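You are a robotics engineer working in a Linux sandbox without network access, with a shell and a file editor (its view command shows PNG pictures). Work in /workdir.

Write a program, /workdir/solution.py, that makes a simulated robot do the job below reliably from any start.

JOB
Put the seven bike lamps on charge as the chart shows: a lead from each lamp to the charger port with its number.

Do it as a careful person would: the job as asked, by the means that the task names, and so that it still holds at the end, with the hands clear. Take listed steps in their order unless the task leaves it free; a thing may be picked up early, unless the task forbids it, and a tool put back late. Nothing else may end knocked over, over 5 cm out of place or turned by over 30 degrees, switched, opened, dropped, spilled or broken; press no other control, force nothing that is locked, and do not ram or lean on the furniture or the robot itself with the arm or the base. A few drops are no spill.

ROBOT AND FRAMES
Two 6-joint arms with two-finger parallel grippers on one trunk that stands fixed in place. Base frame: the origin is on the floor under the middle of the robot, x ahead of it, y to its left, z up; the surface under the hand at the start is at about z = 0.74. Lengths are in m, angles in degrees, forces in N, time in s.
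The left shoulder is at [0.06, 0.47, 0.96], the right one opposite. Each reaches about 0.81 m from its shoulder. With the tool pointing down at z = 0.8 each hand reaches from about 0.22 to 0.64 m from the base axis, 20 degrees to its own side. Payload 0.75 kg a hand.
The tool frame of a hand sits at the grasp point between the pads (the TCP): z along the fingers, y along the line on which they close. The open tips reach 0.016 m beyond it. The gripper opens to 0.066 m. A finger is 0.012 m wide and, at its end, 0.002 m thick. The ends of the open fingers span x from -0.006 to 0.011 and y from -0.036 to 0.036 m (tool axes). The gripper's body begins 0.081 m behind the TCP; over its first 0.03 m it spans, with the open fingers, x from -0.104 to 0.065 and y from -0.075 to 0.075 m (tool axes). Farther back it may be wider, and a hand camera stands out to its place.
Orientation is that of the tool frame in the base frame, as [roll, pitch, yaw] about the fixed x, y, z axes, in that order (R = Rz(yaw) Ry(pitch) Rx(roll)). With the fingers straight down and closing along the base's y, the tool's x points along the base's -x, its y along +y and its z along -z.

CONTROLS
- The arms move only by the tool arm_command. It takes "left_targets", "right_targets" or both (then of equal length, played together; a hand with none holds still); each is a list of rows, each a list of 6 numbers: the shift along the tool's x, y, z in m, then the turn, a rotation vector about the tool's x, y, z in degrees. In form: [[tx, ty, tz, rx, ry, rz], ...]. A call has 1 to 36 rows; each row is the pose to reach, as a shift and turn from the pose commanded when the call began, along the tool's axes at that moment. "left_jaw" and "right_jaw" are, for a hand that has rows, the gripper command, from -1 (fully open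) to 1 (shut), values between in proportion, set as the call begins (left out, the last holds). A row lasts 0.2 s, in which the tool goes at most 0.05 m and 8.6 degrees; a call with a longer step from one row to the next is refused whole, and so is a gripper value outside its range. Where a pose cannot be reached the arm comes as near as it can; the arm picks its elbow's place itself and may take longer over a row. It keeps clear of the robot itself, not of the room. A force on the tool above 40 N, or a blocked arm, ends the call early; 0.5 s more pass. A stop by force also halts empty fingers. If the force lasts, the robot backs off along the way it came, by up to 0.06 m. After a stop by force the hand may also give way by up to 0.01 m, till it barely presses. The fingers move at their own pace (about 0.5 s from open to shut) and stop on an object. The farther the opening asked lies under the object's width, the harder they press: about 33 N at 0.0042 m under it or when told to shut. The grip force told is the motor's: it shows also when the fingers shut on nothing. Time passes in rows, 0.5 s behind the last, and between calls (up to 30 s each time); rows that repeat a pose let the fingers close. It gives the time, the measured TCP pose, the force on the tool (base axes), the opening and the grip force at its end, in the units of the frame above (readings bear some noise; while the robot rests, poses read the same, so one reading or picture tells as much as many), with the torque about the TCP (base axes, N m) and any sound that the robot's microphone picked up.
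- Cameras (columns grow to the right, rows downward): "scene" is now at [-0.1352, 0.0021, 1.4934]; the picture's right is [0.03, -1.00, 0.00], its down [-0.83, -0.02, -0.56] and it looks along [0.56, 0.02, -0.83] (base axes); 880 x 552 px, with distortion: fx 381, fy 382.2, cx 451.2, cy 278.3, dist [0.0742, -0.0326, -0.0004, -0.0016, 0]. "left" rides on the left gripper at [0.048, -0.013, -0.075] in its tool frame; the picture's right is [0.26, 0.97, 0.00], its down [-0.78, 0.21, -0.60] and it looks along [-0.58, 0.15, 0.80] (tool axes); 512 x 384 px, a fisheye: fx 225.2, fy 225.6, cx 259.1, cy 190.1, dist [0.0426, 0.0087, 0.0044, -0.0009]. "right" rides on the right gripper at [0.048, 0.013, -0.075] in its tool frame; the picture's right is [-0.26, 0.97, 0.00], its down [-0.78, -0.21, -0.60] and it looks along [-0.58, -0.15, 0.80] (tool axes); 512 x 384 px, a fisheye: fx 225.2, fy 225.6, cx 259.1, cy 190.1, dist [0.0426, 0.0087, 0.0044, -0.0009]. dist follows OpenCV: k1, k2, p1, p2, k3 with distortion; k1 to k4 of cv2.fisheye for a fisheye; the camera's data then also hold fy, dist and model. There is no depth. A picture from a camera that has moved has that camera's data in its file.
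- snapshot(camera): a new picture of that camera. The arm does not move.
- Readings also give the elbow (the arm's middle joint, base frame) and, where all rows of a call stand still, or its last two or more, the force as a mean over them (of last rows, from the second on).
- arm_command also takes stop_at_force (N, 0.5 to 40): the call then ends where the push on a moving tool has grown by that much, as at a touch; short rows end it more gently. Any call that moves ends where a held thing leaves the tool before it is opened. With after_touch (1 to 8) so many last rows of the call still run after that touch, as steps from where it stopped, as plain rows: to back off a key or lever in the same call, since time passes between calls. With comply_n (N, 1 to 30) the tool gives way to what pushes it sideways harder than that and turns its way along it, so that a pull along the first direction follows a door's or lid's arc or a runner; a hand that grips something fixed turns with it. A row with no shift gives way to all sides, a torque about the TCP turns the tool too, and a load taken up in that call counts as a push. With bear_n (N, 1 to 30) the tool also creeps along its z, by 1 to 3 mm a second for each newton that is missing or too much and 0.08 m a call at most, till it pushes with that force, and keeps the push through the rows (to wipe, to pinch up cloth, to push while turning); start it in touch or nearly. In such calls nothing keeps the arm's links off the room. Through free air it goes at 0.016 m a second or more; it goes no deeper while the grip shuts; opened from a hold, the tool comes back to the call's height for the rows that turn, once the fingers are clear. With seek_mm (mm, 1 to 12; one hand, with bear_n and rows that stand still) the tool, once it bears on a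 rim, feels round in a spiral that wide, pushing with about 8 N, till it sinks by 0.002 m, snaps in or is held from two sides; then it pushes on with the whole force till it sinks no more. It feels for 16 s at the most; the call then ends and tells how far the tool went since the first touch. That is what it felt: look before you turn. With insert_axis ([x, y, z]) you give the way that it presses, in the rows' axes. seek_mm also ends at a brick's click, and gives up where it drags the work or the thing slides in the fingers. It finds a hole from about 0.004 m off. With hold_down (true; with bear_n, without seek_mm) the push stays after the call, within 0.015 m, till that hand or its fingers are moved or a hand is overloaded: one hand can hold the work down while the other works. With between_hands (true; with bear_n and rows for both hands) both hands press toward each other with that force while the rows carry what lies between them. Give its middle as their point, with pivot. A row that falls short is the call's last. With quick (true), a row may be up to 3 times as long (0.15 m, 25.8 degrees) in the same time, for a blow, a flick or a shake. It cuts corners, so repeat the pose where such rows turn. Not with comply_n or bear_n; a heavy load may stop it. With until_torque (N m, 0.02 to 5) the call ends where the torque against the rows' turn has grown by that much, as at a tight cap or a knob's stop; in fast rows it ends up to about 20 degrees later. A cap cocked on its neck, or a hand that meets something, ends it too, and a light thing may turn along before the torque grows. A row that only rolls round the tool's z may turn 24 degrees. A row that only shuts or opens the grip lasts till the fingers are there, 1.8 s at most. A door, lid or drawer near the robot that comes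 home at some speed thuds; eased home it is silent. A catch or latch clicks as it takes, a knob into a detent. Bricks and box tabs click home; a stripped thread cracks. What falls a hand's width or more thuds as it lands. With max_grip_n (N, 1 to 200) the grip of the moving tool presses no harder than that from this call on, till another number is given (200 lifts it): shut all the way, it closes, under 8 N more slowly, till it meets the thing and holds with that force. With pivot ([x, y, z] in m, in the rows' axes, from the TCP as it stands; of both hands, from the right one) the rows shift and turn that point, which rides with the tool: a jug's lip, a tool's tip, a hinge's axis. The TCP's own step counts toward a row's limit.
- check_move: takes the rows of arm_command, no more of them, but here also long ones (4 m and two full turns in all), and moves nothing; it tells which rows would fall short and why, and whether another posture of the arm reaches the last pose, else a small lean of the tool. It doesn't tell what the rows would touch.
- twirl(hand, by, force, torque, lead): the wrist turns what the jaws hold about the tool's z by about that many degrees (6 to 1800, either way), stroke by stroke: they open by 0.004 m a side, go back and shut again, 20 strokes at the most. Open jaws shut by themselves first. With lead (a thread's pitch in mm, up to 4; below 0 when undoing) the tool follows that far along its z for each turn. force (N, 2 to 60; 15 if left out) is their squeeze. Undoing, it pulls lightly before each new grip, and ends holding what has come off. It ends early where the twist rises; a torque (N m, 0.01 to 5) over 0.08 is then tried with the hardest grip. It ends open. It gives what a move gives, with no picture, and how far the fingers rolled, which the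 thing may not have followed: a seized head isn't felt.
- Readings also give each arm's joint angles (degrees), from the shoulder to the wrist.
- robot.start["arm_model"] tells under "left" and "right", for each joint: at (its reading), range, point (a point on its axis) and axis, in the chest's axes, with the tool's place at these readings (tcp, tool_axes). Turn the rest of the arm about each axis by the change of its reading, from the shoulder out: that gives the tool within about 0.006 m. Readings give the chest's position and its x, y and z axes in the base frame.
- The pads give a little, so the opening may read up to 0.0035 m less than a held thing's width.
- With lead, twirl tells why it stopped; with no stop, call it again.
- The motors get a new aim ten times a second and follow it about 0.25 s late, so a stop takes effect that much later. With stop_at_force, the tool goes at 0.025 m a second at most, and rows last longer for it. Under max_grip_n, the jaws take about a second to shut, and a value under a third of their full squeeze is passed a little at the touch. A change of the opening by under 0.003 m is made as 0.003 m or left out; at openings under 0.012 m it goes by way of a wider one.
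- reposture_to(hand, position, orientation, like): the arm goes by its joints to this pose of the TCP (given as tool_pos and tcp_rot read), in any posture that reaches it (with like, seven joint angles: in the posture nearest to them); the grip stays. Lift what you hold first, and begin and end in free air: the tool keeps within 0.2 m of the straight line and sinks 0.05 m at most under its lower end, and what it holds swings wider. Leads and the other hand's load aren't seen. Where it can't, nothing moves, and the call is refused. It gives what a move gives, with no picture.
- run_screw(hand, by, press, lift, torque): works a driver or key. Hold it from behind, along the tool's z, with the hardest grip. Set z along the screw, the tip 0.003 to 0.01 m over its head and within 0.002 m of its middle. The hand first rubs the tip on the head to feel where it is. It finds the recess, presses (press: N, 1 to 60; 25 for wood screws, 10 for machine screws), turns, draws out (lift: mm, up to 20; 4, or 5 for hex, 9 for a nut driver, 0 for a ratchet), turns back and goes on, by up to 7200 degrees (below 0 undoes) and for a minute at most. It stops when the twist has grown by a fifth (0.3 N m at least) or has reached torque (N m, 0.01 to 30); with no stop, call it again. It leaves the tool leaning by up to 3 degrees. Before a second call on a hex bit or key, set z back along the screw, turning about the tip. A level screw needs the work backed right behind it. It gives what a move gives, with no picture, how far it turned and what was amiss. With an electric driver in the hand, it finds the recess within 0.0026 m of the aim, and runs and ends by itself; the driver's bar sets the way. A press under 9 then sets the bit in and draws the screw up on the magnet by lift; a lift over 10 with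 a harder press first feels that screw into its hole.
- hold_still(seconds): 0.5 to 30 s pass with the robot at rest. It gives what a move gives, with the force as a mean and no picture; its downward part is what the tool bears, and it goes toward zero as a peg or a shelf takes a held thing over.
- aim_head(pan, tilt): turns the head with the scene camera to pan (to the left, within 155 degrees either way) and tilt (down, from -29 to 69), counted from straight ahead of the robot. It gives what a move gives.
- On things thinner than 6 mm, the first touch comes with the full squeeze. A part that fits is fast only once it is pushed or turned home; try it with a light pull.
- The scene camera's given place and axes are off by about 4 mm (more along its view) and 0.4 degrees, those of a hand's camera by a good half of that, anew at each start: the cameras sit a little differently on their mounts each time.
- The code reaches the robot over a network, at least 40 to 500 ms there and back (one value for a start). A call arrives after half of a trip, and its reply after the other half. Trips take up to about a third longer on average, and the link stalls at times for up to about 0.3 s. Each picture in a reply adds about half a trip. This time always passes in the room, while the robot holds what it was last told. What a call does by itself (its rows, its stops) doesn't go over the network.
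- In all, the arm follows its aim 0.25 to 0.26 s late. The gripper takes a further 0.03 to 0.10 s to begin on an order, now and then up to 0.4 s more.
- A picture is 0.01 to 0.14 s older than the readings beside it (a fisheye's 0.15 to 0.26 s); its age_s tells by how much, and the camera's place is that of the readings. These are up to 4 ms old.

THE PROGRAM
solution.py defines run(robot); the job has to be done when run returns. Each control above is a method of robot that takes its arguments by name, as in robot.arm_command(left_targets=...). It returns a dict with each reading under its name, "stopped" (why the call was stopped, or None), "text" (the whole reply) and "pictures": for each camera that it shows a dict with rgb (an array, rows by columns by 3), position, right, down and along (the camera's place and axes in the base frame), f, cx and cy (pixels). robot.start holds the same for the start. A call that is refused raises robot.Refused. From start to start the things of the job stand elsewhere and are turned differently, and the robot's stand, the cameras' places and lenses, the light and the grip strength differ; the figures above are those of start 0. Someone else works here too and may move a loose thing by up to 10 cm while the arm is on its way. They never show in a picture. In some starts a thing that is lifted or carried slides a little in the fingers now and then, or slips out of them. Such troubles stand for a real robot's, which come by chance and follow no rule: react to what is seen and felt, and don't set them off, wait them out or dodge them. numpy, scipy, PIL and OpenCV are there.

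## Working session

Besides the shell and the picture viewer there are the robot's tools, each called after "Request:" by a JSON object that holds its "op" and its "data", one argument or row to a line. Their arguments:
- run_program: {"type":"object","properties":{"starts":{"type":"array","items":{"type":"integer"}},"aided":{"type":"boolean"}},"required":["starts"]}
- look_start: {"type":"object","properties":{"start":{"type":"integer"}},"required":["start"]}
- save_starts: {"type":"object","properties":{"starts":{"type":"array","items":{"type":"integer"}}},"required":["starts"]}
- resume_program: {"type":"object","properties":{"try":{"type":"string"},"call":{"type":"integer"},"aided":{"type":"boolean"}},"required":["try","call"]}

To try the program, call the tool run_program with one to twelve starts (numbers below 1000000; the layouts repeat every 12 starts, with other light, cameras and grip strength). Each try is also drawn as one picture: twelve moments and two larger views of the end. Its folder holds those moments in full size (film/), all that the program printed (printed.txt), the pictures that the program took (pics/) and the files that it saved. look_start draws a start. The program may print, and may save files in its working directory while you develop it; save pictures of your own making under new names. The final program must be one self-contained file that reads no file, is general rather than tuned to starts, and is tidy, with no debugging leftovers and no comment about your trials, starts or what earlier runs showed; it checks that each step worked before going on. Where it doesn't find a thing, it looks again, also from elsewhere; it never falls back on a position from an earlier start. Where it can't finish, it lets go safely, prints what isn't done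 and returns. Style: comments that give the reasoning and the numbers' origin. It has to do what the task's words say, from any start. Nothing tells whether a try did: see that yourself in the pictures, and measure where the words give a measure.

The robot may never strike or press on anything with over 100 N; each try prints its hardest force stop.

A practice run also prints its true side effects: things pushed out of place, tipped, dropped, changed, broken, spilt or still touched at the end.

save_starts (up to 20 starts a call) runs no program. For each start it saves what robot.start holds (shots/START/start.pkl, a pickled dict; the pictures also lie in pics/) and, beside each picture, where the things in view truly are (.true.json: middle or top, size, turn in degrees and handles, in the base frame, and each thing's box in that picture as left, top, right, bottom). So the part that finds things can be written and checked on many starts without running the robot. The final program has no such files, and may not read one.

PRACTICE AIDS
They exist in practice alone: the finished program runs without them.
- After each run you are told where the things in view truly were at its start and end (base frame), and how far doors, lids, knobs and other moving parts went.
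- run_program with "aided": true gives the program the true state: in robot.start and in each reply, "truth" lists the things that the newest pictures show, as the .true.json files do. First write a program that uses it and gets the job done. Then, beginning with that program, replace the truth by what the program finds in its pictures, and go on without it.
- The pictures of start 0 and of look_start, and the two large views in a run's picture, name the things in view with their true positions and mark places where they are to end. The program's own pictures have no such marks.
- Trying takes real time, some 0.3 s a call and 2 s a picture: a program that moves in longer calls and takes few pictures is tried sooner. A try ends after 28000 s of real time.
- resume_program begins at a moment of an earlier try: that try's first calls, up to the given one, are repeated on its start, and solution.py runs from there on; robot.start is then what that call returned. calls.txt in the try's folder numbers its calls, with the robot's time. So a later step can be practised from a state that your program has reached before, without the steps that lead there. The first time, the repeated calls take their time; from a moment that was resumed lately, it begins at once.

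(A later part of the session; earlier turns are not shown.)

```bash
cd /workdir && cat src/8_job.py | sed -n 420,800p
```

```text
        grip = self.clearest(camera, plug, grips)[0]
        if self.take(hand, plug, grip) is None:
            plug.misses += 1
            return False
        self.lay_down(hand, plug, grip, wish)
        for other in crossed:
            other.adrift = 0.08
        for other in crossed:
            if other.adrift > 0.04:
                self.locate(other)
        return True

    # ---- plugging in
    def sight(self, hand, plug, held):
        """Where the plug sits in the fingers now, or None if it has left them. Black on black shows nothing new."""
        if hand.gap() < plug.kind.width - 4 * MM:
            return None
        camera = self.look(hand, skip=[plug.socket] if self.miss(hand.pose(), plug, held)[0] < 0.016 else []).placed(*hand.model.mount())
        fit = fit_held(camera, plug.kind, held, [1.2, 0.3, 0.5, 2.5, 0.7])
        for spread, least in (([3, 0.3, 1.5, 7, 1], 0.6), ([6, 0.3, 3, 15, 1], 0.69)):
            if fit[1] < 0.68:
                wider = fit_held(camera, plug.kind, held, spread)
                fit = wider if wider[1] > (0.5 if fit[1] < 0.35 else max(fit[1] + 0.06, least)) else fit
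        held = fit[0] if fit[1] > 0.5 else held
        log('  see', self.miss(hand.pose(), plug, held) * 1000, hand.marks, 't', hand.reply['time'])  #DEV
        return held

    def miss(self, pose, plug, held):
        """From the plug's tip to the socket's mouth, in the station's axes, with the tool at `pose`."""
        return MARKS[plug.socket] - self.station.local(pose[0] + pose[1] @ tip_of(plug, held))

    def facing(self, plug, held, offset, pitch=0, yaw=0):
        """The tool's pose with the plug square to the station, its tip at `offset` (station's axes) from the socket."""
        R = self.station.R @ turn('y', pitch) @ turn('z', yaw) @ held[1].T
        return self.station.world(MARKS[plug.socket] + offset) - R @ tip_of(plug, held), R

    def offer(self, hand, plug, held, aim):
        """Bring the tip from the standoff to `aim`. Gives the plug's pose in the fingers, or None if it has left them."""
        def creep(back, gain):
            miss = self.miss(hand.pose(), plug, held) + aim
            hand.creep(self.station.R @ np.r_[miss[0] - back, gain * miss[1:]])
        hand.move(self.facing(plug, held, aim + [-0.034, 0, 0.004]), self.facing(plug, held, aim + [-0.022, 0, 0]), step=0.01)
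        held = self.sight(hand, plug, held)
        if held is None or np.isinf(hand.strain(*self.facing(plug, held, aim))):
            return None
        hand.move(self.facing(plug, held, aim + [-0.011, 0, 0]), step=0.003)
        creep(4 * MM, 0.8)
        creep(0, 0.6)
        held = self.sight(hand, plug, held)
        if held is not None and np.abs(self.miss(hand.pose(), plug, held) + aim).max() > 1.5 * MM:
            creep(0, 0.8)
            log('   again', self.miss(hand.pose(), plug, held) * 1000)  #DEV
        return held

    def push_home(self, hand, plug, held):
        """Drive the plug in along the socket's axis, wobbling it about its tip so that it cannot jam, harder while it goes on in line."""
        miss = self.miss(hand.pose(), plug, held)
        aside, level = np.clip(-miss[1:], -0.7 * MM, 0.7 * MM)
        up = level
        for force, wobble in ((11, 2), (14, 2), (17, 3), (20, 3), (23, 4), (26, 3)):
            depth = min(-miss[0], plug.kind.tongue + 2 * MM)
            steps = [(self.facing(plug, held, [depth, aside, up]), force * share) for share in (0.4, 0.7)]
            for share in np.arange(1, 8) / 7:
                pitch, yaw = wobble * np.sin(2 * np.pi * share), 0.75 * wobble * np.cos(2 * np.pi * share)
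                steps.append((self.facing(plug, held, [depth + 2.5 * MM * share, aside, up], pitch, yaw), force))
            hand.press(tip_of(plug, held), self.station.inward, steps + [(self.facing(plug, held, [depth + 2.5 * MM, aside, up]), force)])
            miss = self.miss(hand.pose(), plug, held)
            log('  DRIVE', force, 'snap' if hand.snapped else 'no', miss * 1000, hand.reply[hand.side + '_wrist_force'], 'up %.1f' % (up * 1000))  #DEV
            if hand.snapped or (force > 11 and miss[0] > -3 * MM) or np.abs(miss[1:]).max() > 4 * MM:
                break
            up = np.clip(up + 0.8 * (miss[2] + level), -3 * MM, 4 * MM)
        if not hand.reply['stopped']:
            hand.press(tip_of(plug, held), self.station.inward, [(hand.pose(), 0)] * 3)

    def sticks(self, hand, plug, held):
        """Whether a plug that has not snapped home is in far enough to stay when let go."""
        depth, aside, up = -self.miss(hand.pose(), plug, held)
        return depth > (4 if plug.socket < 7 else 5.5) * MM and abs(aside) < 1.5 * MM and abs(up) < 6 * MM

    def withdraw(self, hand, plug, held):
        """Draw the tip clear of the socket, pulling harder only while it sticks."""
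        for force in (1, 6, 12, 18, 24, 32):
            if self.miss(hand.pose(), plug, held)[0] > 3 * MM:
                break
            p, R = hand.pose()
            hand.press(tip_of(plug, held), -self.station.inward, [((p - k * 8 * MM * self.station.inward, R), k * force) for k in (0.25, 0.5, 0.75, 1, 1)])
            log('  pull', force, self.miss(hand.pose(), plug, held) * 1000)  #DEV

    def insert(self, hand, plug, held):
        """Carry the held plug to its socket and put it in. Gives whether it sits deep enough to be let go."""
        inward, standoff = self.station.inward, self.facing(plug, held, [-0.045, 0, 0.014])
        if not self.carry(hand, plug, self.route(hand, plug, standoff) + [standoff]):
            return False
        ways = [(False, 1.2 if plug.kind is ROUND else 1.7, 0.5), (True, 2.3, 0.3), (False, 0.7, 1.2), (True, 1.5, -0.6)]
        for seek, aside, up in [ways[k] for k in (1, 0, 3, 2)] if plug.kind is ROUND else ways:
            held = self.offer(hand, plug, held, np.array([-2, hand.sign * aside, up]) * MM)
            if held is None:
                return False
            t0 = hand.reply['time']  #DEV
            miss = self.miss(hand.bear(inward, 14, seek_mm=3) if seek else hand.bear(inward, 6, rows=9), plug, held)
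            log('  SEEK' if seek else '  PROBE', 'snap' if hand.snapped else 'no', miss * 1000, '%.1fs' % (hand.reply['time'] - t0))  #DEV
            if not hand.snapped and abs(miss[1]) < 1.5 * MM and (miss[0] < -2.3 * MM or plug.kind is not ROUND and abs(miss[2]) < 1.9 * MM):
                held = self.sight(hand, plug, held) if seek else held
                if held is None:
                    return False
                self.push_home(hand, plug, held)
            if hand.snapped:
                return True
            held = self.sight(hand, plug, held)
            if held is None:
                return False
            if self.sticks(hand, plug, held):
                return True
            self.withdraw(hand, plug, held)
        return False

    def sitting(self, camera, plug):
        """How far the plug's farther corner stands out of its socket, or None if the picture does not show its outline there."""
        def pose(x):
            R = self.station.R @ turn('y', x[3]) @ turn('z', x[4])
            return self.station.world(MARKS[plug.socket] + [0, x[1] * MM, x[2] * MM]) - R[:, 0] * (BODY / 2 + x[0] * MM), R
        fits = [fit_plug(camera, plug.kind, pose, [out, 0, 0, -1, yaw], [1.8, 1, 0.3, 1.5, 2.5], 10) for out, yaw in ((1, 0), (4.5, 0), (3.5, 9), (3.5, -9))]
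        x, match = max(fits, key=lambda fit: fit[1] - 0.004 * abs(fit[0][4]))
        log('  sitting', plug.kind.name, plug.socket, 'match %.2f' % match, x)  #DEV
        return x[0] * MM + 0.015 * np.radians(max(abs(x[4]) - 2, 0)) if match > 0.5 else None

    def empty(self, camera, socket):
        """Whether the picture shows the socket's bare mouth."""
        marks = dark_marks(camera, self.station, 0.006)
        near = np.linalg.norm(marks[:, :2] - camera.project(self.station.world(MARKS[socket])), axis=1) < 4
        return bool((near & (marks[:, 2] > 0.7 * MARK_SIZE[socket, 0])).any())

    def release(self, hand, plug):
        """Let go of a plug that is in its socket and lift the fingers straight off it."""
        hand.grip(plug.kind.width + 7 * MM)
        p, R = hand.pose()
        hand.move((p + 0.02 * UP - 0.002 * self.station.inward, R), (p + 0.04 * UP, R), step=0.012)
        plug.place = np.r_[self.seat(plug.socket)[0][:2], self.station.heading]
        plug.snapped |= hand.snapped

    def finish(self, hand, plug, grip):
        """From just over a plug left in its socket: see that it is home, else grip it afresh, free of any cant, and push."""
        lower = 0
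        for pushes in range(4):
            camera = self.look(hand, skip=[plug.socket])
            out = self.sitting(camera, plug)
            if out is None and self.empty(camera, plug.socket):
                break
            if out is None:
                plug.seated = plug.snapped and (hand.snapped or pushes > 0)
            else:
                plug.seated = out < (2.5 if hand.snapped else 1.8 if plug.snapped else 1 if pushes else -np.inf) * MM
            if plug.seated:
                break
            middle = self.seat(plug.socket)[0] - (4 * MM if out is None else min(out, plug.kind.tongue)) * self.station.inward
            p, R = grip_pose(middle - UP * (plug.kind.height / 2 + lower), self.station.heading, grip)
            hand.snapped = False
            hand.move((p + 0.014 * UP, R), step=0.01)
            hand.move((p, R), step=0.004, free=False)
            hand.grip(0.0)
            p, R = hand.pose()
            held = R.T @ (middle - lower * UP - p) * [1, 0, 1], R.T @ self.station.R
            log('  regrip gap %.1f' % (hand.gap() * 1000), held[0] * 1000)  #DEV
            if hand.gap() < plug.kind.height - 2 * MM:
                lower += 6 * MM
            elif not hand.snapped:
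                if pushes < 3 and not lower:
                    self.push_home(hand, plug, held)
                if lower or pushes == 3 or not (hand.snapped or self.sticks(hand, plug, held)):
                    self.withdraw(hand, plug, held)
                    self.back_out(hand, plug, grip)
                    return
            self.release(hand, plug)
            if lower > (0 if out is None else 12 * MM):
                break
        self.rise(hand)

    def revisit(self, plug):
        hand = self.use(self.hand_for(plug.socket))
        lean = min((14, 20, 26), key=lambda lean: hand.strain(*self.holding(plug.socket, lean)))
        p, R = self.holding(plug.socket, lean)
        hand.move((p + 0.09 * UP, R), (p + 0.04 * UP, R), gap=plug.kind.width + 7 * MM)
        hand.snapped = False
        self.finish(hand, plug, Grip(7 * MM, plug.kind.width + 7 * MM, lean, False))

    def back_out(self, hand, plug, grip):
        plug.snapped, plug.adrift = False, 0.1
        plug.place = np.r_[hand.pose()[0][:2], self.station.heading]
        self.lay_down(hand, plug, grip)

    def find(self, plug):
        """Gives the plug if it is found, else its loose other end, by which it can be drawn out from where it hides."""
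        if self.locate(plug, everywhere=plug.partner.seated):
            return plug
        plug.adrift = 0.2
        if not plug.partner.seated and self.locate(plug.partner, everywhere=True):
            return plug.partner
        raise GiveUp(f'a {plug.kind.name} plug was not found again')

    def late(self):
        return max(hand.reply['time'] for hand in self.hands) > PATIENCE

    def span(self, lead):
        return [self.seat(plug.socket)[0][1] for plug in lead]

    def make_room(self, lead):
        """Move aside the loose leads that this one would come to lie on."""
        face = self.station.origin[0]
        for other in sorted(self.loose_leads(), key=lambda other: -other[0].kind.white - other[0].place[1]):
            waits = other[0].kind.white and not lead[0].kind.white
            span = [y for black in self.leads if not black[0].kind.white for y in self.span(black)] if waits else self.span(lead)
            if other is lead or max(covered(point, span, face) for point in strands([plug.place for plug in other], 0.08)) < 0.008:
                continue
            y = np.mean([plug.place[1] for plug in other])
            stray = waits and y > min(span) + 0.08
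            wish = max(span) + 0.125 if stray else max(span) + 0.06 if y > np.mean(span) else min(span) - 0.06
            log('ROOM', other[0].kind.name, 'stray' if stray else '', wish, [plug.place * [1e3, 1e3, 1] for plug in other])  #DEV
            for _ in range(3):
                self.find(other[0])
                if self.shift(other, wish):
                    break

    def lay_ready(self, lead):
        """Lay a loose lead out afresh if it may lie under another, or where its plugs cannot be taken for their sockets."""
        for _ in range(3 if lead in self.loose_leads() else 0):
            hidden = self.find(lead[0]) is not lead[0]
            beneath = any(other[0].layer >= lead[0].layer for other in self.crossing(lead))
            awkward = max(self.lean_for(self.hand_for(plug.socket), plug.kind, plug.place, plug.socket)[0] for plug in lead) > 12
            log('ready?', lead[0].kind.name, [plug.place * [1e3, 1e3, 1] for plug in lead], hidden, beneath, awkward)  #DEV
            if not (hidden or beneath or awkward):
                return
            self.shift(lead)

    def connect(self, plug):
        kind, hand = plug.kind, self.hand_for(plug.socket)
        plug.refuted, patience = [], plug.topples + 3
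        for attempt in range(8):
            log('== connect', kind.name, 'socket', plug.socket, 'attempt', attempt, 't', max(h.reply['time'] for h in self.hands), 'real', dev.real())  #DEV
            if dev.real() > LIMIT: raise dev.Stop()  #DEV
            if self.late():
                raise GiveUp('it has taken too long')
            if plug.topples > patience:
                break
            if any(hand.popped for hand in self.hands):
                self.check()
            ends = [plug] if plug.partner.seated else [plug, plug.partner]
            found = self.find(plug)
            cost, lean = self.lean_for(hand, kind, plug.place, plug.socket)
            log('lean', cost, lean)  #DEV
            if cost > 12 or found is not plug:
                self.shift(ends)
                continue
            toe = 8 * MM - 0.025 * np.tan(np.radians(max(19 - lean, 0)))
            grips = [Grip(toe - back * MM, kind.width + more * MM, lean, False) for back in (0, 3, 6) for more in (14, 9, 5)]
            camera = self.hover(hand, plug, grips[0])
            if camera is None:
                continue
            grip, in_the_way = self.clearest(camera, plug, grips)
            if in_the_way > 15 and (attempt % 3 < 2 or np.isinf(in_the_way)):
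                self.shift(ends)
                continue
            held = self.take(hand, plug, grip)
            if held is None:
                plug.misses += 1
                if plug.misses % 2 == 0:
                    self.shift(ends)
            elif not kind.fits(hand.gap()):
                if plug.partner.seated or attempt % 2:
                    self.lay_down(hand, plug, grip)
                else:
                    self.let_go(hand, grip.opening)
                    self.shift([plug.partner])
            elif self.insert(hand, plug, held):
                self.release(hand, plug)
                self.finish(hand, plug, grip)
            else:
                may_stick = hand.gap() < kind.width - 4 * MM and self.miss(hand.pose(), plug, held)[0] < 0.04
                self.back_out(hand, plug, grip)
                if may_stick:
                    self.revisit(plug)
            if plug.seated:
                self.robot.snapshot(camera='scene')  #DEV
                return
        raise GiveUp(f'a {kind.name} plug would not go in')

    def check(self):
        """Look over all the plugs that were put in, and go back to any that does not plainly sit home."""
        log('CHECK')  #DEV
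        for hand in self.hands:
            hand.popped = False
        due = sorted(self.seated(), key=lambda plug: plug.place[1])
        doubtful = []
        while due:
            x, y = due[0].place[:2]
            camera = self.from_above(x - 0.02, y + 0.033, 0.13)
            while due and due[0].place[1] < y + 0.07:
                plug = due.pop(0)
                out = self.sitting(camera, plug)
                if out is None or out > 2.2 * MM:
                    doubtful.append(plug)
        for plug in doubtful:
            log('DOUBTFUL', plug.kind.name, plug.socket)  #DEV
            plug.seated, plug.adrift = False, 0.1
            self.revisit(plug)

    def next_lead(self, tried):
        """Share the lamps out among the leads not yet begun, and give the lead to take now: black ones first."""
        begun = [lead for lead in self.leads if any(plug.seated for plug in lead)]
        queue = list(begun)
        for white, lamps in ((False, range(4)), (True, range(4, 7))):
            spans = {lamp: (self.seat(self.ports[lamp])[0][1], self.seat(7 + lamp)[0][1]) for lamp in lamps if all(end.socket != 7 + lamp for _, end in begun)}
            for lead, lamp in plan([lead for lead in self.leads if lead not in begun and lead[0].kind.white == white], spans, self.station.origin[0]):
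                lead[0].socket, lead[1].socket = self.ports[lamp], 7 + lamp
                queue.append(lead)
        log('plan', [(lead[0].kind.name[0], round(float(lead[0].place[1]), 2), int(lead[0].socket) + 1) for lead in queue[len(begun):]])  #DEV
        return next((lead for lead in queue if lead not in tried and not all(plug.seated for plug in lead)), None)

    def in_order(self, lead):
        """The loose ends of a lead in the order to put them in."""
        def cost(plug):
            aside = self.seat(plug.socket)[0][1] - plug.partner.place[1]
            crosses = aside * (MARKS[plug.socket, 1] - MARKS[plug.partner.socket, 1]) < 0
            return max(0.09 - abs(aside), 0) / 0.03 + max(abs(aside) - 0.26, 0) / 0.05 + 20 * (crosses and plug.kind.white) + 0.3 * (plug is lead[1])
        return sorted((plug for plug in lead if not plug.seated), key=cost)

    def attempt(self, step, *things):
        """A step that fails is put off: after the other plugs have been moved it often goes well."""
        try:
            step(*things)
        except GiveUp as reason:
            print('Put off:', reason)
            log('PUT OFF', reason)  #DEV

    def work(self):
        self.find_station()
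        self.survey()
        for _ in range(4):
            tried = []
            for lead in iter(lambda: self.next_lead(tried), None):
                tried.append(lead)
                if not self.late():
                    self.attempt(self.make_room, lead)
                    self.attempt(self.lay_ready, lead)
                for plug in self.in_order(lead):
                    self.attempt(self.connect, plug)
            self.check()
            if len(self.seated()) == 14 or self.late():
                return

    def leave(self):
        """Put down whatever a hand still holds, and draw both hands clear."""
        for hand in self.hands:
            if hand.shut:
                p, R = hand.pose()
                clear = np.array([min(p[0], self.station.origin[0] - 0.07), p[1], p[2]])
                if not hand.snapped:
                    hand.move((clear, R), (np.r_[clear[:2], TABLE + 0.018], R), step=0.01, free=False)
                self.let_go(hand, min(hand.gap() + 8 * MM, OPEN))
            hand.park()

    def report(self):
        done = {lead[0].socket + 1 for lead in self.leads if all(plug.seated for plug in lead)}
        left = [str(number) for number in range(1, 8) if number not in done]
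        print(f'Not done: lamp {", ".join(left)} not on charge.' if left else 'All seven lamps are on charge.')

def run(robot):
    robot = dev.begin(robot)  #DEV
    job = Job(robot)
    try:
        job.work()
    except dev.Stop: print('time cap')  #DEV
    except Exception as reason:
        print('Stopped:', reason)
        import traceback; log(traceback.format_exc()); print(traceback.format_exc()[-600:])  #DEV
    job.leave()
    job.report()
    print('sim', int(max(h.reply['time'] for h in job.hands)), VAR, 'real', dev.real())  #DEV
    log('END', len(job.seated()), 'sim', int(max(h.reply['time'] for h in job.hands)), 'real', dev.real())  #DEV
    robot.snapshot(camera='scene')  #DEV
```

```bash
cd /workdir && cat src/6_hand.py src/1_geometry.py; cat build.sh; cat devlib.py
```

```text
# ---------------------------------------------------------------- one arm
HEEL, TOE = np.array([8.1, 0, 16.3]) * MM, np.array([-1.8, 0, 16.0]) * MM
OPEN = 0.066
CASING = np.array(list(itertools.product((-0.104, 0, 0.065), (-0.075, 0, 0.075), [-0.078])))

SLANTS = np.array(list(itertools.product(range(-45, 46, 15), range(0, 61, 12))))

def slanted(p, R):
    return [(p, turn('z', yaw) @ R @ turn('y', -lean)) for yaw, lean in SLANTS]

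class Hand:
    GIVE = np.array([0.75, 0.19, 0.11, 0.9, 0.5, 4.0])

    def __init__(self, robot, side):
        self.robot, self.side, self.sign = robot, side, 1 if side == 'left' else -1
        self.model = ArmModel(side, robot.start)
        self.reply = robot.start
        self.aim = read_pose(robot.start, side)
        self.sag = np.array([0, -0.3, 0, 0, 0, 0.0])
        self.drag = np.array([0.13, 0.7, 0.4, 0.25, 0.3, 0.25])
        self.parked = self.shut = self.snapped = self.popped = self.fell_short = False

    def joints(self):
        return inverse(self.side, *read_pose(self.reply, self.side))

    def pose(self):
        return self.model.tool(self.joints())

    def gap(self):
        return self.reply[self.side + '_finger_gap']

    def strain(self, p, R):
        """0 for an easy pose, growing toward a stretched arm or a straight wrist; infinite out of reach."""
        q, wrist = self.model.joints_for(p, R), p - WRIST * R[:, 2]
        elbow, heading = q[2] - CRANK, np.degrees(np.arctan2(-R[0, 1], R[1, 1]))
        if not (20 < elbow < 150 and q[1] < 68 and 14 < q[4] < 100 and abs(q[3]) < 100 and abs(q[5]) < 168 and abs(q[0] - heading - q[5]) < 120):
            return np.inf
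        if np.hypot(wrist[0], max(abs(wrist[1]) - 0.15, 0)) < 0.18:
            return np.inf
        casing = p + CASING @ R.T
        near = np.max((0.175 - casing[:, 0]) * (casing[:, 2] < 0.88), initial=0)
        return (max(50 - elbow, 0) / 14) ** 2 + (max(30 - q[4], 0) / 8) ** 2 + (max(q[1] - 62, 0) / 4) ** 2 + (near / 0.005) ** 2

    def easy_way(self, points, R_from, R_to):
        """Poses through `points`, the tool leaning and turning on the way as the arm's reach asks; None if there are none."""
        points = [p for p, _ in between([(p, R_from) for p in points], 0.06, 360)]
        swing = to_rotvec(R_from.T @ R_to)
        jumps = 0.3 * (((SLANTS[:, None] - SLANTS[None]) / [15, 12]) ** 2).sum(2)
        plain = np.abs(SLANTS).sum(1).argmin()
        cost, ways = np.where(np.arange(len(SLANTS)) == plain, 0, np.inf), [[] for _ in SLANTS]
        for k, p in enumerate(points):
            poses = slanted(p, R_from @ from_rotvec(swing * (k + 1) / len(points)))
            before = (cost + jumps).argmin(1)
            cost = (cost + jumps).min(1) + [self.strain(*pose) for pose in poses] + np.abs(SLANTS).sum(1) / 200
            ways = [ways[i] + [pose] for i, pose in zip(before, poses)]
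        return ways[plain] if np.isfinite(cost[plain]) else None

    def command(self, aims, **options):
        """One call through poses as the motors read them. Gives whether it ran to its end."""
        p0, R0 = self.aim
        rows = [np.r_[R0.T @ (p - p0), to_rotvec(R0.T @ R)].tolist() for p, R in aims]
        self.reply = self.robot.arm_command(**{self.side + '_targets': rows}, **options)
        for sound in re.findall('snap|pop', str(self.reply.get('heard'))):
            self.popped |= sound == 'pop' and not self.snapped
            self.snapped = sound == 'snap'
        if 'heard' in self.reply: log('   HEARD', self.reply['heard'])  #DEV
        if self.reply['stopped'] and 'stop_at_force' not in options: log('   STOP', self.side, self.reply['stopped'][:110])  #DEV
        if 'out of reach' in self.reply['text']: log('   SHORT', re.search('row .*', self.reply['text'])[0][:110])  #DEV
        ended = not self.reply['stopped'] and 'out of reach' not in self.reply['text']
        self.aim = aims[-1] if ended else read_pose(self.reply, self.side)
        return ended

    def find_aim(self, *directions):
        """Any stop sets the aim to the measured pose, and a small step against a contact or the joints' friction brings one."""
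        for direction in directions:
            if not self.reply['stopped']:
                p, R = self.aim
                self.command([(p + k * 3 * MM * direction, R) for k in (1, 2, 3)], stop_at_force=0.5)
        if not self.reply['stopped']:
            log('   NO RESYNC')  #DEV
            self.aim = read_pose(self.reply, self.side)

    def send(self, aims, gap=None, **options):
        """Go through poses as the motors read them; overlong steps and calls are split. Gives whether nothing ended it early."""
        if gap is not None:
            options[self.side + '_jaw'], self.shut = float(1 - 2 * gap / OPEN), gap == 0
        aims, before = list(between([self.aim] + list(aims), 0.048, 8.2)), self.joints()
        ended = all(self.command(aims[first:first + 36], **options) for first in range(0, len(aims), 36))
        self.fell_short = 'out of reach' in self.reply['text']
        if not ended:
            self.find_aim(UP)
        self.parked = False
        self.model.moved(0.98 * np.exp(-np.abs(self.joints() - before).max() / 25))
        return ended

    def move(self, *poses, step=0.035, free=True, **options):
        """Go through true poses, aiming past each by what the joints' friction and sag will hold back."""
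        q = self.joints()
        lag, way, aims = inverse(self.side, *self.aim) - q, np.zeros(6), []
        for p, R in between([self.pose(), *poses], step, 6.5):
            goal = self.model.joints_for(p, R)
            moves = np.abs(goal - q) > 0.03
            way = np.where(moves, np.sign(goal - q), way)
            lag = np.where(moves, self.sag + way * self.drag, lag)
            q = np.where(moves, goal, q)
            aims.append(forward(self.side, q + lag))
        arrived = self.send(aims + aims[-1:], **options)
        if free and arrived:
            miss = np.clip(q - self.joints(), -0.6, 0.6) * (way != 0)
            self.sag += 0.4 * miss
            self.drag = np.maximum(self.drag + 0.15 * miss * way, 0.05)
        return arrived

    def creep(self, shift):
        """A slow, straight step that keeps the joints' lag as it is."""
        p, R = self.aim
        self.send(between([(p, R), (p + shift, R)], 1.2 * MM, 1))

    def grip(self, gap):
        self.send([self.aim] * 3, gap=gap)

    def bear(self, inward, force, rows=3, **options):
        """Let the robot push along `inward` by itself, then take the load off. Gives the tool's pose under that load."""
        self.send([self.aim] * rows, bear_n=force, insert_axis=(self.pose()[1].T @ inward).tolist(), **options)
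        loaded = self.pose()
        self.find_aim(inward, -inward)
        return loaded

    def press(self, point, direction, steps):
        """Go through (true pose, force) steps, pushing `point` (tool axes) along `direction`, by aiming past each by the joints' give."""
        q = self.joints()
        def at(q):
            p, R = self.model.tool(q)
            return p + R @ point
        levers = np.stack([(at(q + d) - at(q)) / np.radians(0.01) for d in np.eye(6) * 0.01])
        p, R = forward(self.side, q)
        go = inverse(self.side, p + 3 * MM * direction, R) - q
        lag = self.sag + self.drag * np.sign(go) * (np.abs(go) > 0.02 * np.abs(go).max())
        self.send([forward(self.side, self.model.joints_for(*pose) + lag + self.GIVE * (levers @ direction) * force) for pose, force in steps])

    def park(self):
        if not self.parked:
            p, R = self.pose()
            self.move((np.r_[p[:2], max(p[2], TABLE + 0.12)], R), (np.array([0.32, self.sign * 0.38, TABLE + 0.19]), attitude(0, 0)), step=0.045)
            self.parked = True

    def look(self, station, skip=(), least=1):
        """A picture, placed by the arm's model after that has learnt from the station's marks in it."""
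        raw = Camera(self.robot.snapshot(camera=self.side)['pictures'][self.side])
        q = self.model.joints_of(raw)
        raw.clear = open_view(raw.placed(*self.model.mount()), self.gap())
        self.marks = self.model.register(raw, q, station, skip, least)
        return self.model.camera(raw, q)

import collections
import copy
import functools
import itertools
import re
import types
import numpy as np
import cv2
from scipy.optimize import least_squares, linear_sum_assignment
from scipy.spatial.transform import Rotation

#DEVLIB
N = dev.start_number(); LIMIT = 7200  #DEV
VAR = {}  #DEV
MM = 1e-3
TABLE = 0.74

# ---------------------------------------------------------------- geometry
def turn(axis, degrees):
    c, s = np.cos(np.radians(degrees)), np.sin(np.radians(degrees))
    return np.array({'x': [[1, 0, 0], [0, c, -s], [0, s, c]],
                     'y': [[c, 0, s], [0, 1, 0], [-s, 0, c]],
                     'z': [[c, -s, 0], [s, c, 0], [0, 0, 1]]}[axis])

def from_rotvec(degrees):
    return cv2.Rodrigues(np.radians(np.asarray(degrees, float)))[0]

def to_rotvec(R):
    return Rotation.from_matrix(R).as_rotvec(degrees=True)

def attitude(heading, lean):
    return turn('z', heading) @ turn('y', -lean) @ np.diag([-1.0, 1.0, -1.0])

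def between(poses, step, degrees):
    """Poses along the straight legs through `poses` (the first left out), no farther apart than given."""
    for (pa, Ra), (pb, Rb) in zip(poses, poses[1:]):
        swing = to_rotvec(Ra.T @ Rb)
        n = int(max(1, np.ceil(np.linalg.norm(pb - pa) / step), np.ceil(np.linalg.norm(swing) / degrees)))
        for i in range(1, n + 1):
            yield pa + (pb - pa) * i / n, Ra @ from_rotvec(swing * i / n)

def heading_vector(heading):
    return turn('z', heading)[:, 0]

def wrap(degrees):
    return (degrees + 180.0) % 360.0 - 180.0

UP = np.array([0.0, 0.0, 1.0])
SHOULDER = {'left': np.array([0.06, 0.47, 0.96]), 'right': np.array([0.06, -0.47, 0.96])}
UPPER_ARM, CRANK, FOREARM, WRIST = 0.306, 11.31, 0.300, 0.200

def forward(side, q):
    base = turn('z', q[0])
    elbow = SHOULDER[side] + base @ turn('y', q[1] + CRANK)[:, 2] * UPPER_ARM
    fore = base @ turn('y', q[1] + q[2])
    R = fore @ turn('z', q[3]) @ turn('y', q[4]) @ turn('z', q[5])
    return elbow + fore[:, 2] * FOREARM + R[:, 2] * WRIST, R

def inverse(side, p, R):
    w = p - R[:, 2] * WRIST - SHOULDER[side]
    azimuth = np.degrees(np.arctan2(w[1], w[0]))
    e = np.arccos(np.clip((w @ w - UPPER_ARM ** 2 - FOREARM ** 2) / (2 * UPPER_ARM * FOREARM), -1, 1))
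    s = np.arctan2(np.hypot(w[0], w[1]), w[2]) - np.arctan2(FOREARM * np.sin(e), UPPER_ARM + FOREARM * np.cos(e))
    e, s = np.degrees(e), np.degrees(s)
    M = (turn('z', azimuth) @ turn('y', s + e)).T @ R
    wrist = np.degrees([np.arctan2(M[1, 2], M[0, 2]), np.arccos(np.clip(M[2, 2], -1, 1)), np.arctan2(M[2, 1], -M[2, 0])])
    return np.r_[azimuth, s - CRANK, e + CRANK, wrist]

class Camera:
    def __init__(self, picture):
        self.rgb = picture['rgb']
        self.grey = self.rgb.astype(np.float32).mean(2)
        self.shade = {False: cv2.GaussianBlur(self.grey, (0, 0), 0.6), True: -cv2.GaussianBlur(self.rgb.min(2).astype(np.float32), (0, 0), 0.6)}
        self.brightest = np.percentile(-self.shade[True], 99.9)
        self.clear = np.ones_like(self.grey)
        self.p = np.array(picture['position'], float)
        u, _, vt = np.linalg.svd(np.array([picture['right'], picture['down'], picture['along']], float).T)
        self.R = u @ vt
        self.f = np.array([picture['f'], picture['fy']])
        self.c = np.array([picture['cx'], picture['cy']])
        self.k = np.array(picture['dist'], float)
        self.fisheye = picture['model'] == 'fisheye'

    def placed(self, p, R):
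        other = copy.copy(self)
        other.p, other.R = p, R
        return other

    def _lens(self, X):
        k = self.k
        if self.fisheye:
            r = np.hypot(X[..., 0], X[..., 1]) + 1e-12
            t = np.arctan2(r, X[..., 2])
            t2 = t * t
            gain = t * (1 + t2 * (k[0] + t2 * (k[1] + t2 * (k[2] + t2 * k[3])))) / r
            return X[..., :2] * gain[..., None] * self.f + self.c
        x, y = X[..., 0] / X[..., 2], X[..., 1] / X[..., 2]
        r2 = np.minimum(x * x + y * y, 2.2)
        gain = 1 + r2 * (k[0] + r2 * (k[1] + r2 * k[4]))
        return np.stack([x * gain + 2 * k[2] * x * y + k[3] * (r2 + 2 * x * x),
                         y * gain + k[2] * (r2 + 2 * y * y) + 2 * k[3] * x * y], -1) * self.f + self.c

    def project(self, P):
        return self._lens((np.asarray(P, float) - self.p) @ self.R)

    def rays(self, uv):
        uv = np.asarray(uv, float)
        m, k = (uv - self.c) / self.f, self.k
        if self.fisheye:
            d = np.linalg.norm(m, axis=-1) + 1e-12
            t = d
            for _ in range(10):
                t2 = t * t
                t = d / (1 + t2 * (k[0] + t2 * (k[1] + t2 * (k[2] + t2 * k[3]))))
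            v = np.concatenate([m * (np.sin(t) / d)[..., None], np.cos(t)[..., None]], -1)
        else:
            v = np.concatenate([m, np.ones_like(m[..., :1])], -1)
            for _ in range(10):
                v[..., :2] += (uv - self._lens(v)) / self.f
        return v @ self.R.T

    def on_plane(self, uv, point, normal):
        v = self.rays(uv)
        return self.p + v * (((point - self.p) @ normal) / (v @ normal))[..., None]

    def sample(self, P, image=None, outside=0):
        uv = self.project(P).astype(np.float32)
        return cv2.remap(self.grey if image is None else image, uv[..., 0], uv[..., 1], cv2.INTER_LINEAR, borderValue=outside)

cd /workdir; cat src/[0-9]*.py | sed -e '/^#DEVLIB/{r devlib.py' -e 'd}' > core.py; cp core.py solution.py
import os, pickle, time, sys
np.set_printoptions(precision=1, suppress=True, linewidth=220)
class dev:
    class Stop(BaseException): pass
    T0, rec, file = time.time(), None, None
    real = staticmethod(lambda: int(time.time() - dev.T0))
    @staticmethod
    def start_number():
        try: return int(os.getcwd().split('start')[-1])
        except ValueError: return 0
    @staticmethod
    def begin(robot):
        try: dev.file = open('log.txt', 'w')
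        except OSError: return robot
        dev.rec = dev.Recorder(robot); return dev.rec
    class Recorder:
        def __init__(s, robot):
            s.robot, s.n, s.start, s.Refused = robot, 0, robot.start, robot.Refused; s.put(('start', {}, s.start, 0))
        def put(s, e):
            with open('rec%03d.pkl' % (s.n // 80), 'ab') as f: pickle.dump(e, f)
        def __getattr__(s, name):
            def call(**k):
                t = time.time(); s.n += 1
                try: r = getattr(s.robot, name)(**k)
                except s.Refused as x: s.put((name, k, str(x), 0)); raise
                s.put((name, k, r, time.time() - t)); return r
            return call
def log(*a):
    if dev.file: print('%4d' % dev.rec.n, *a, file=dev.file, flush=True)
```

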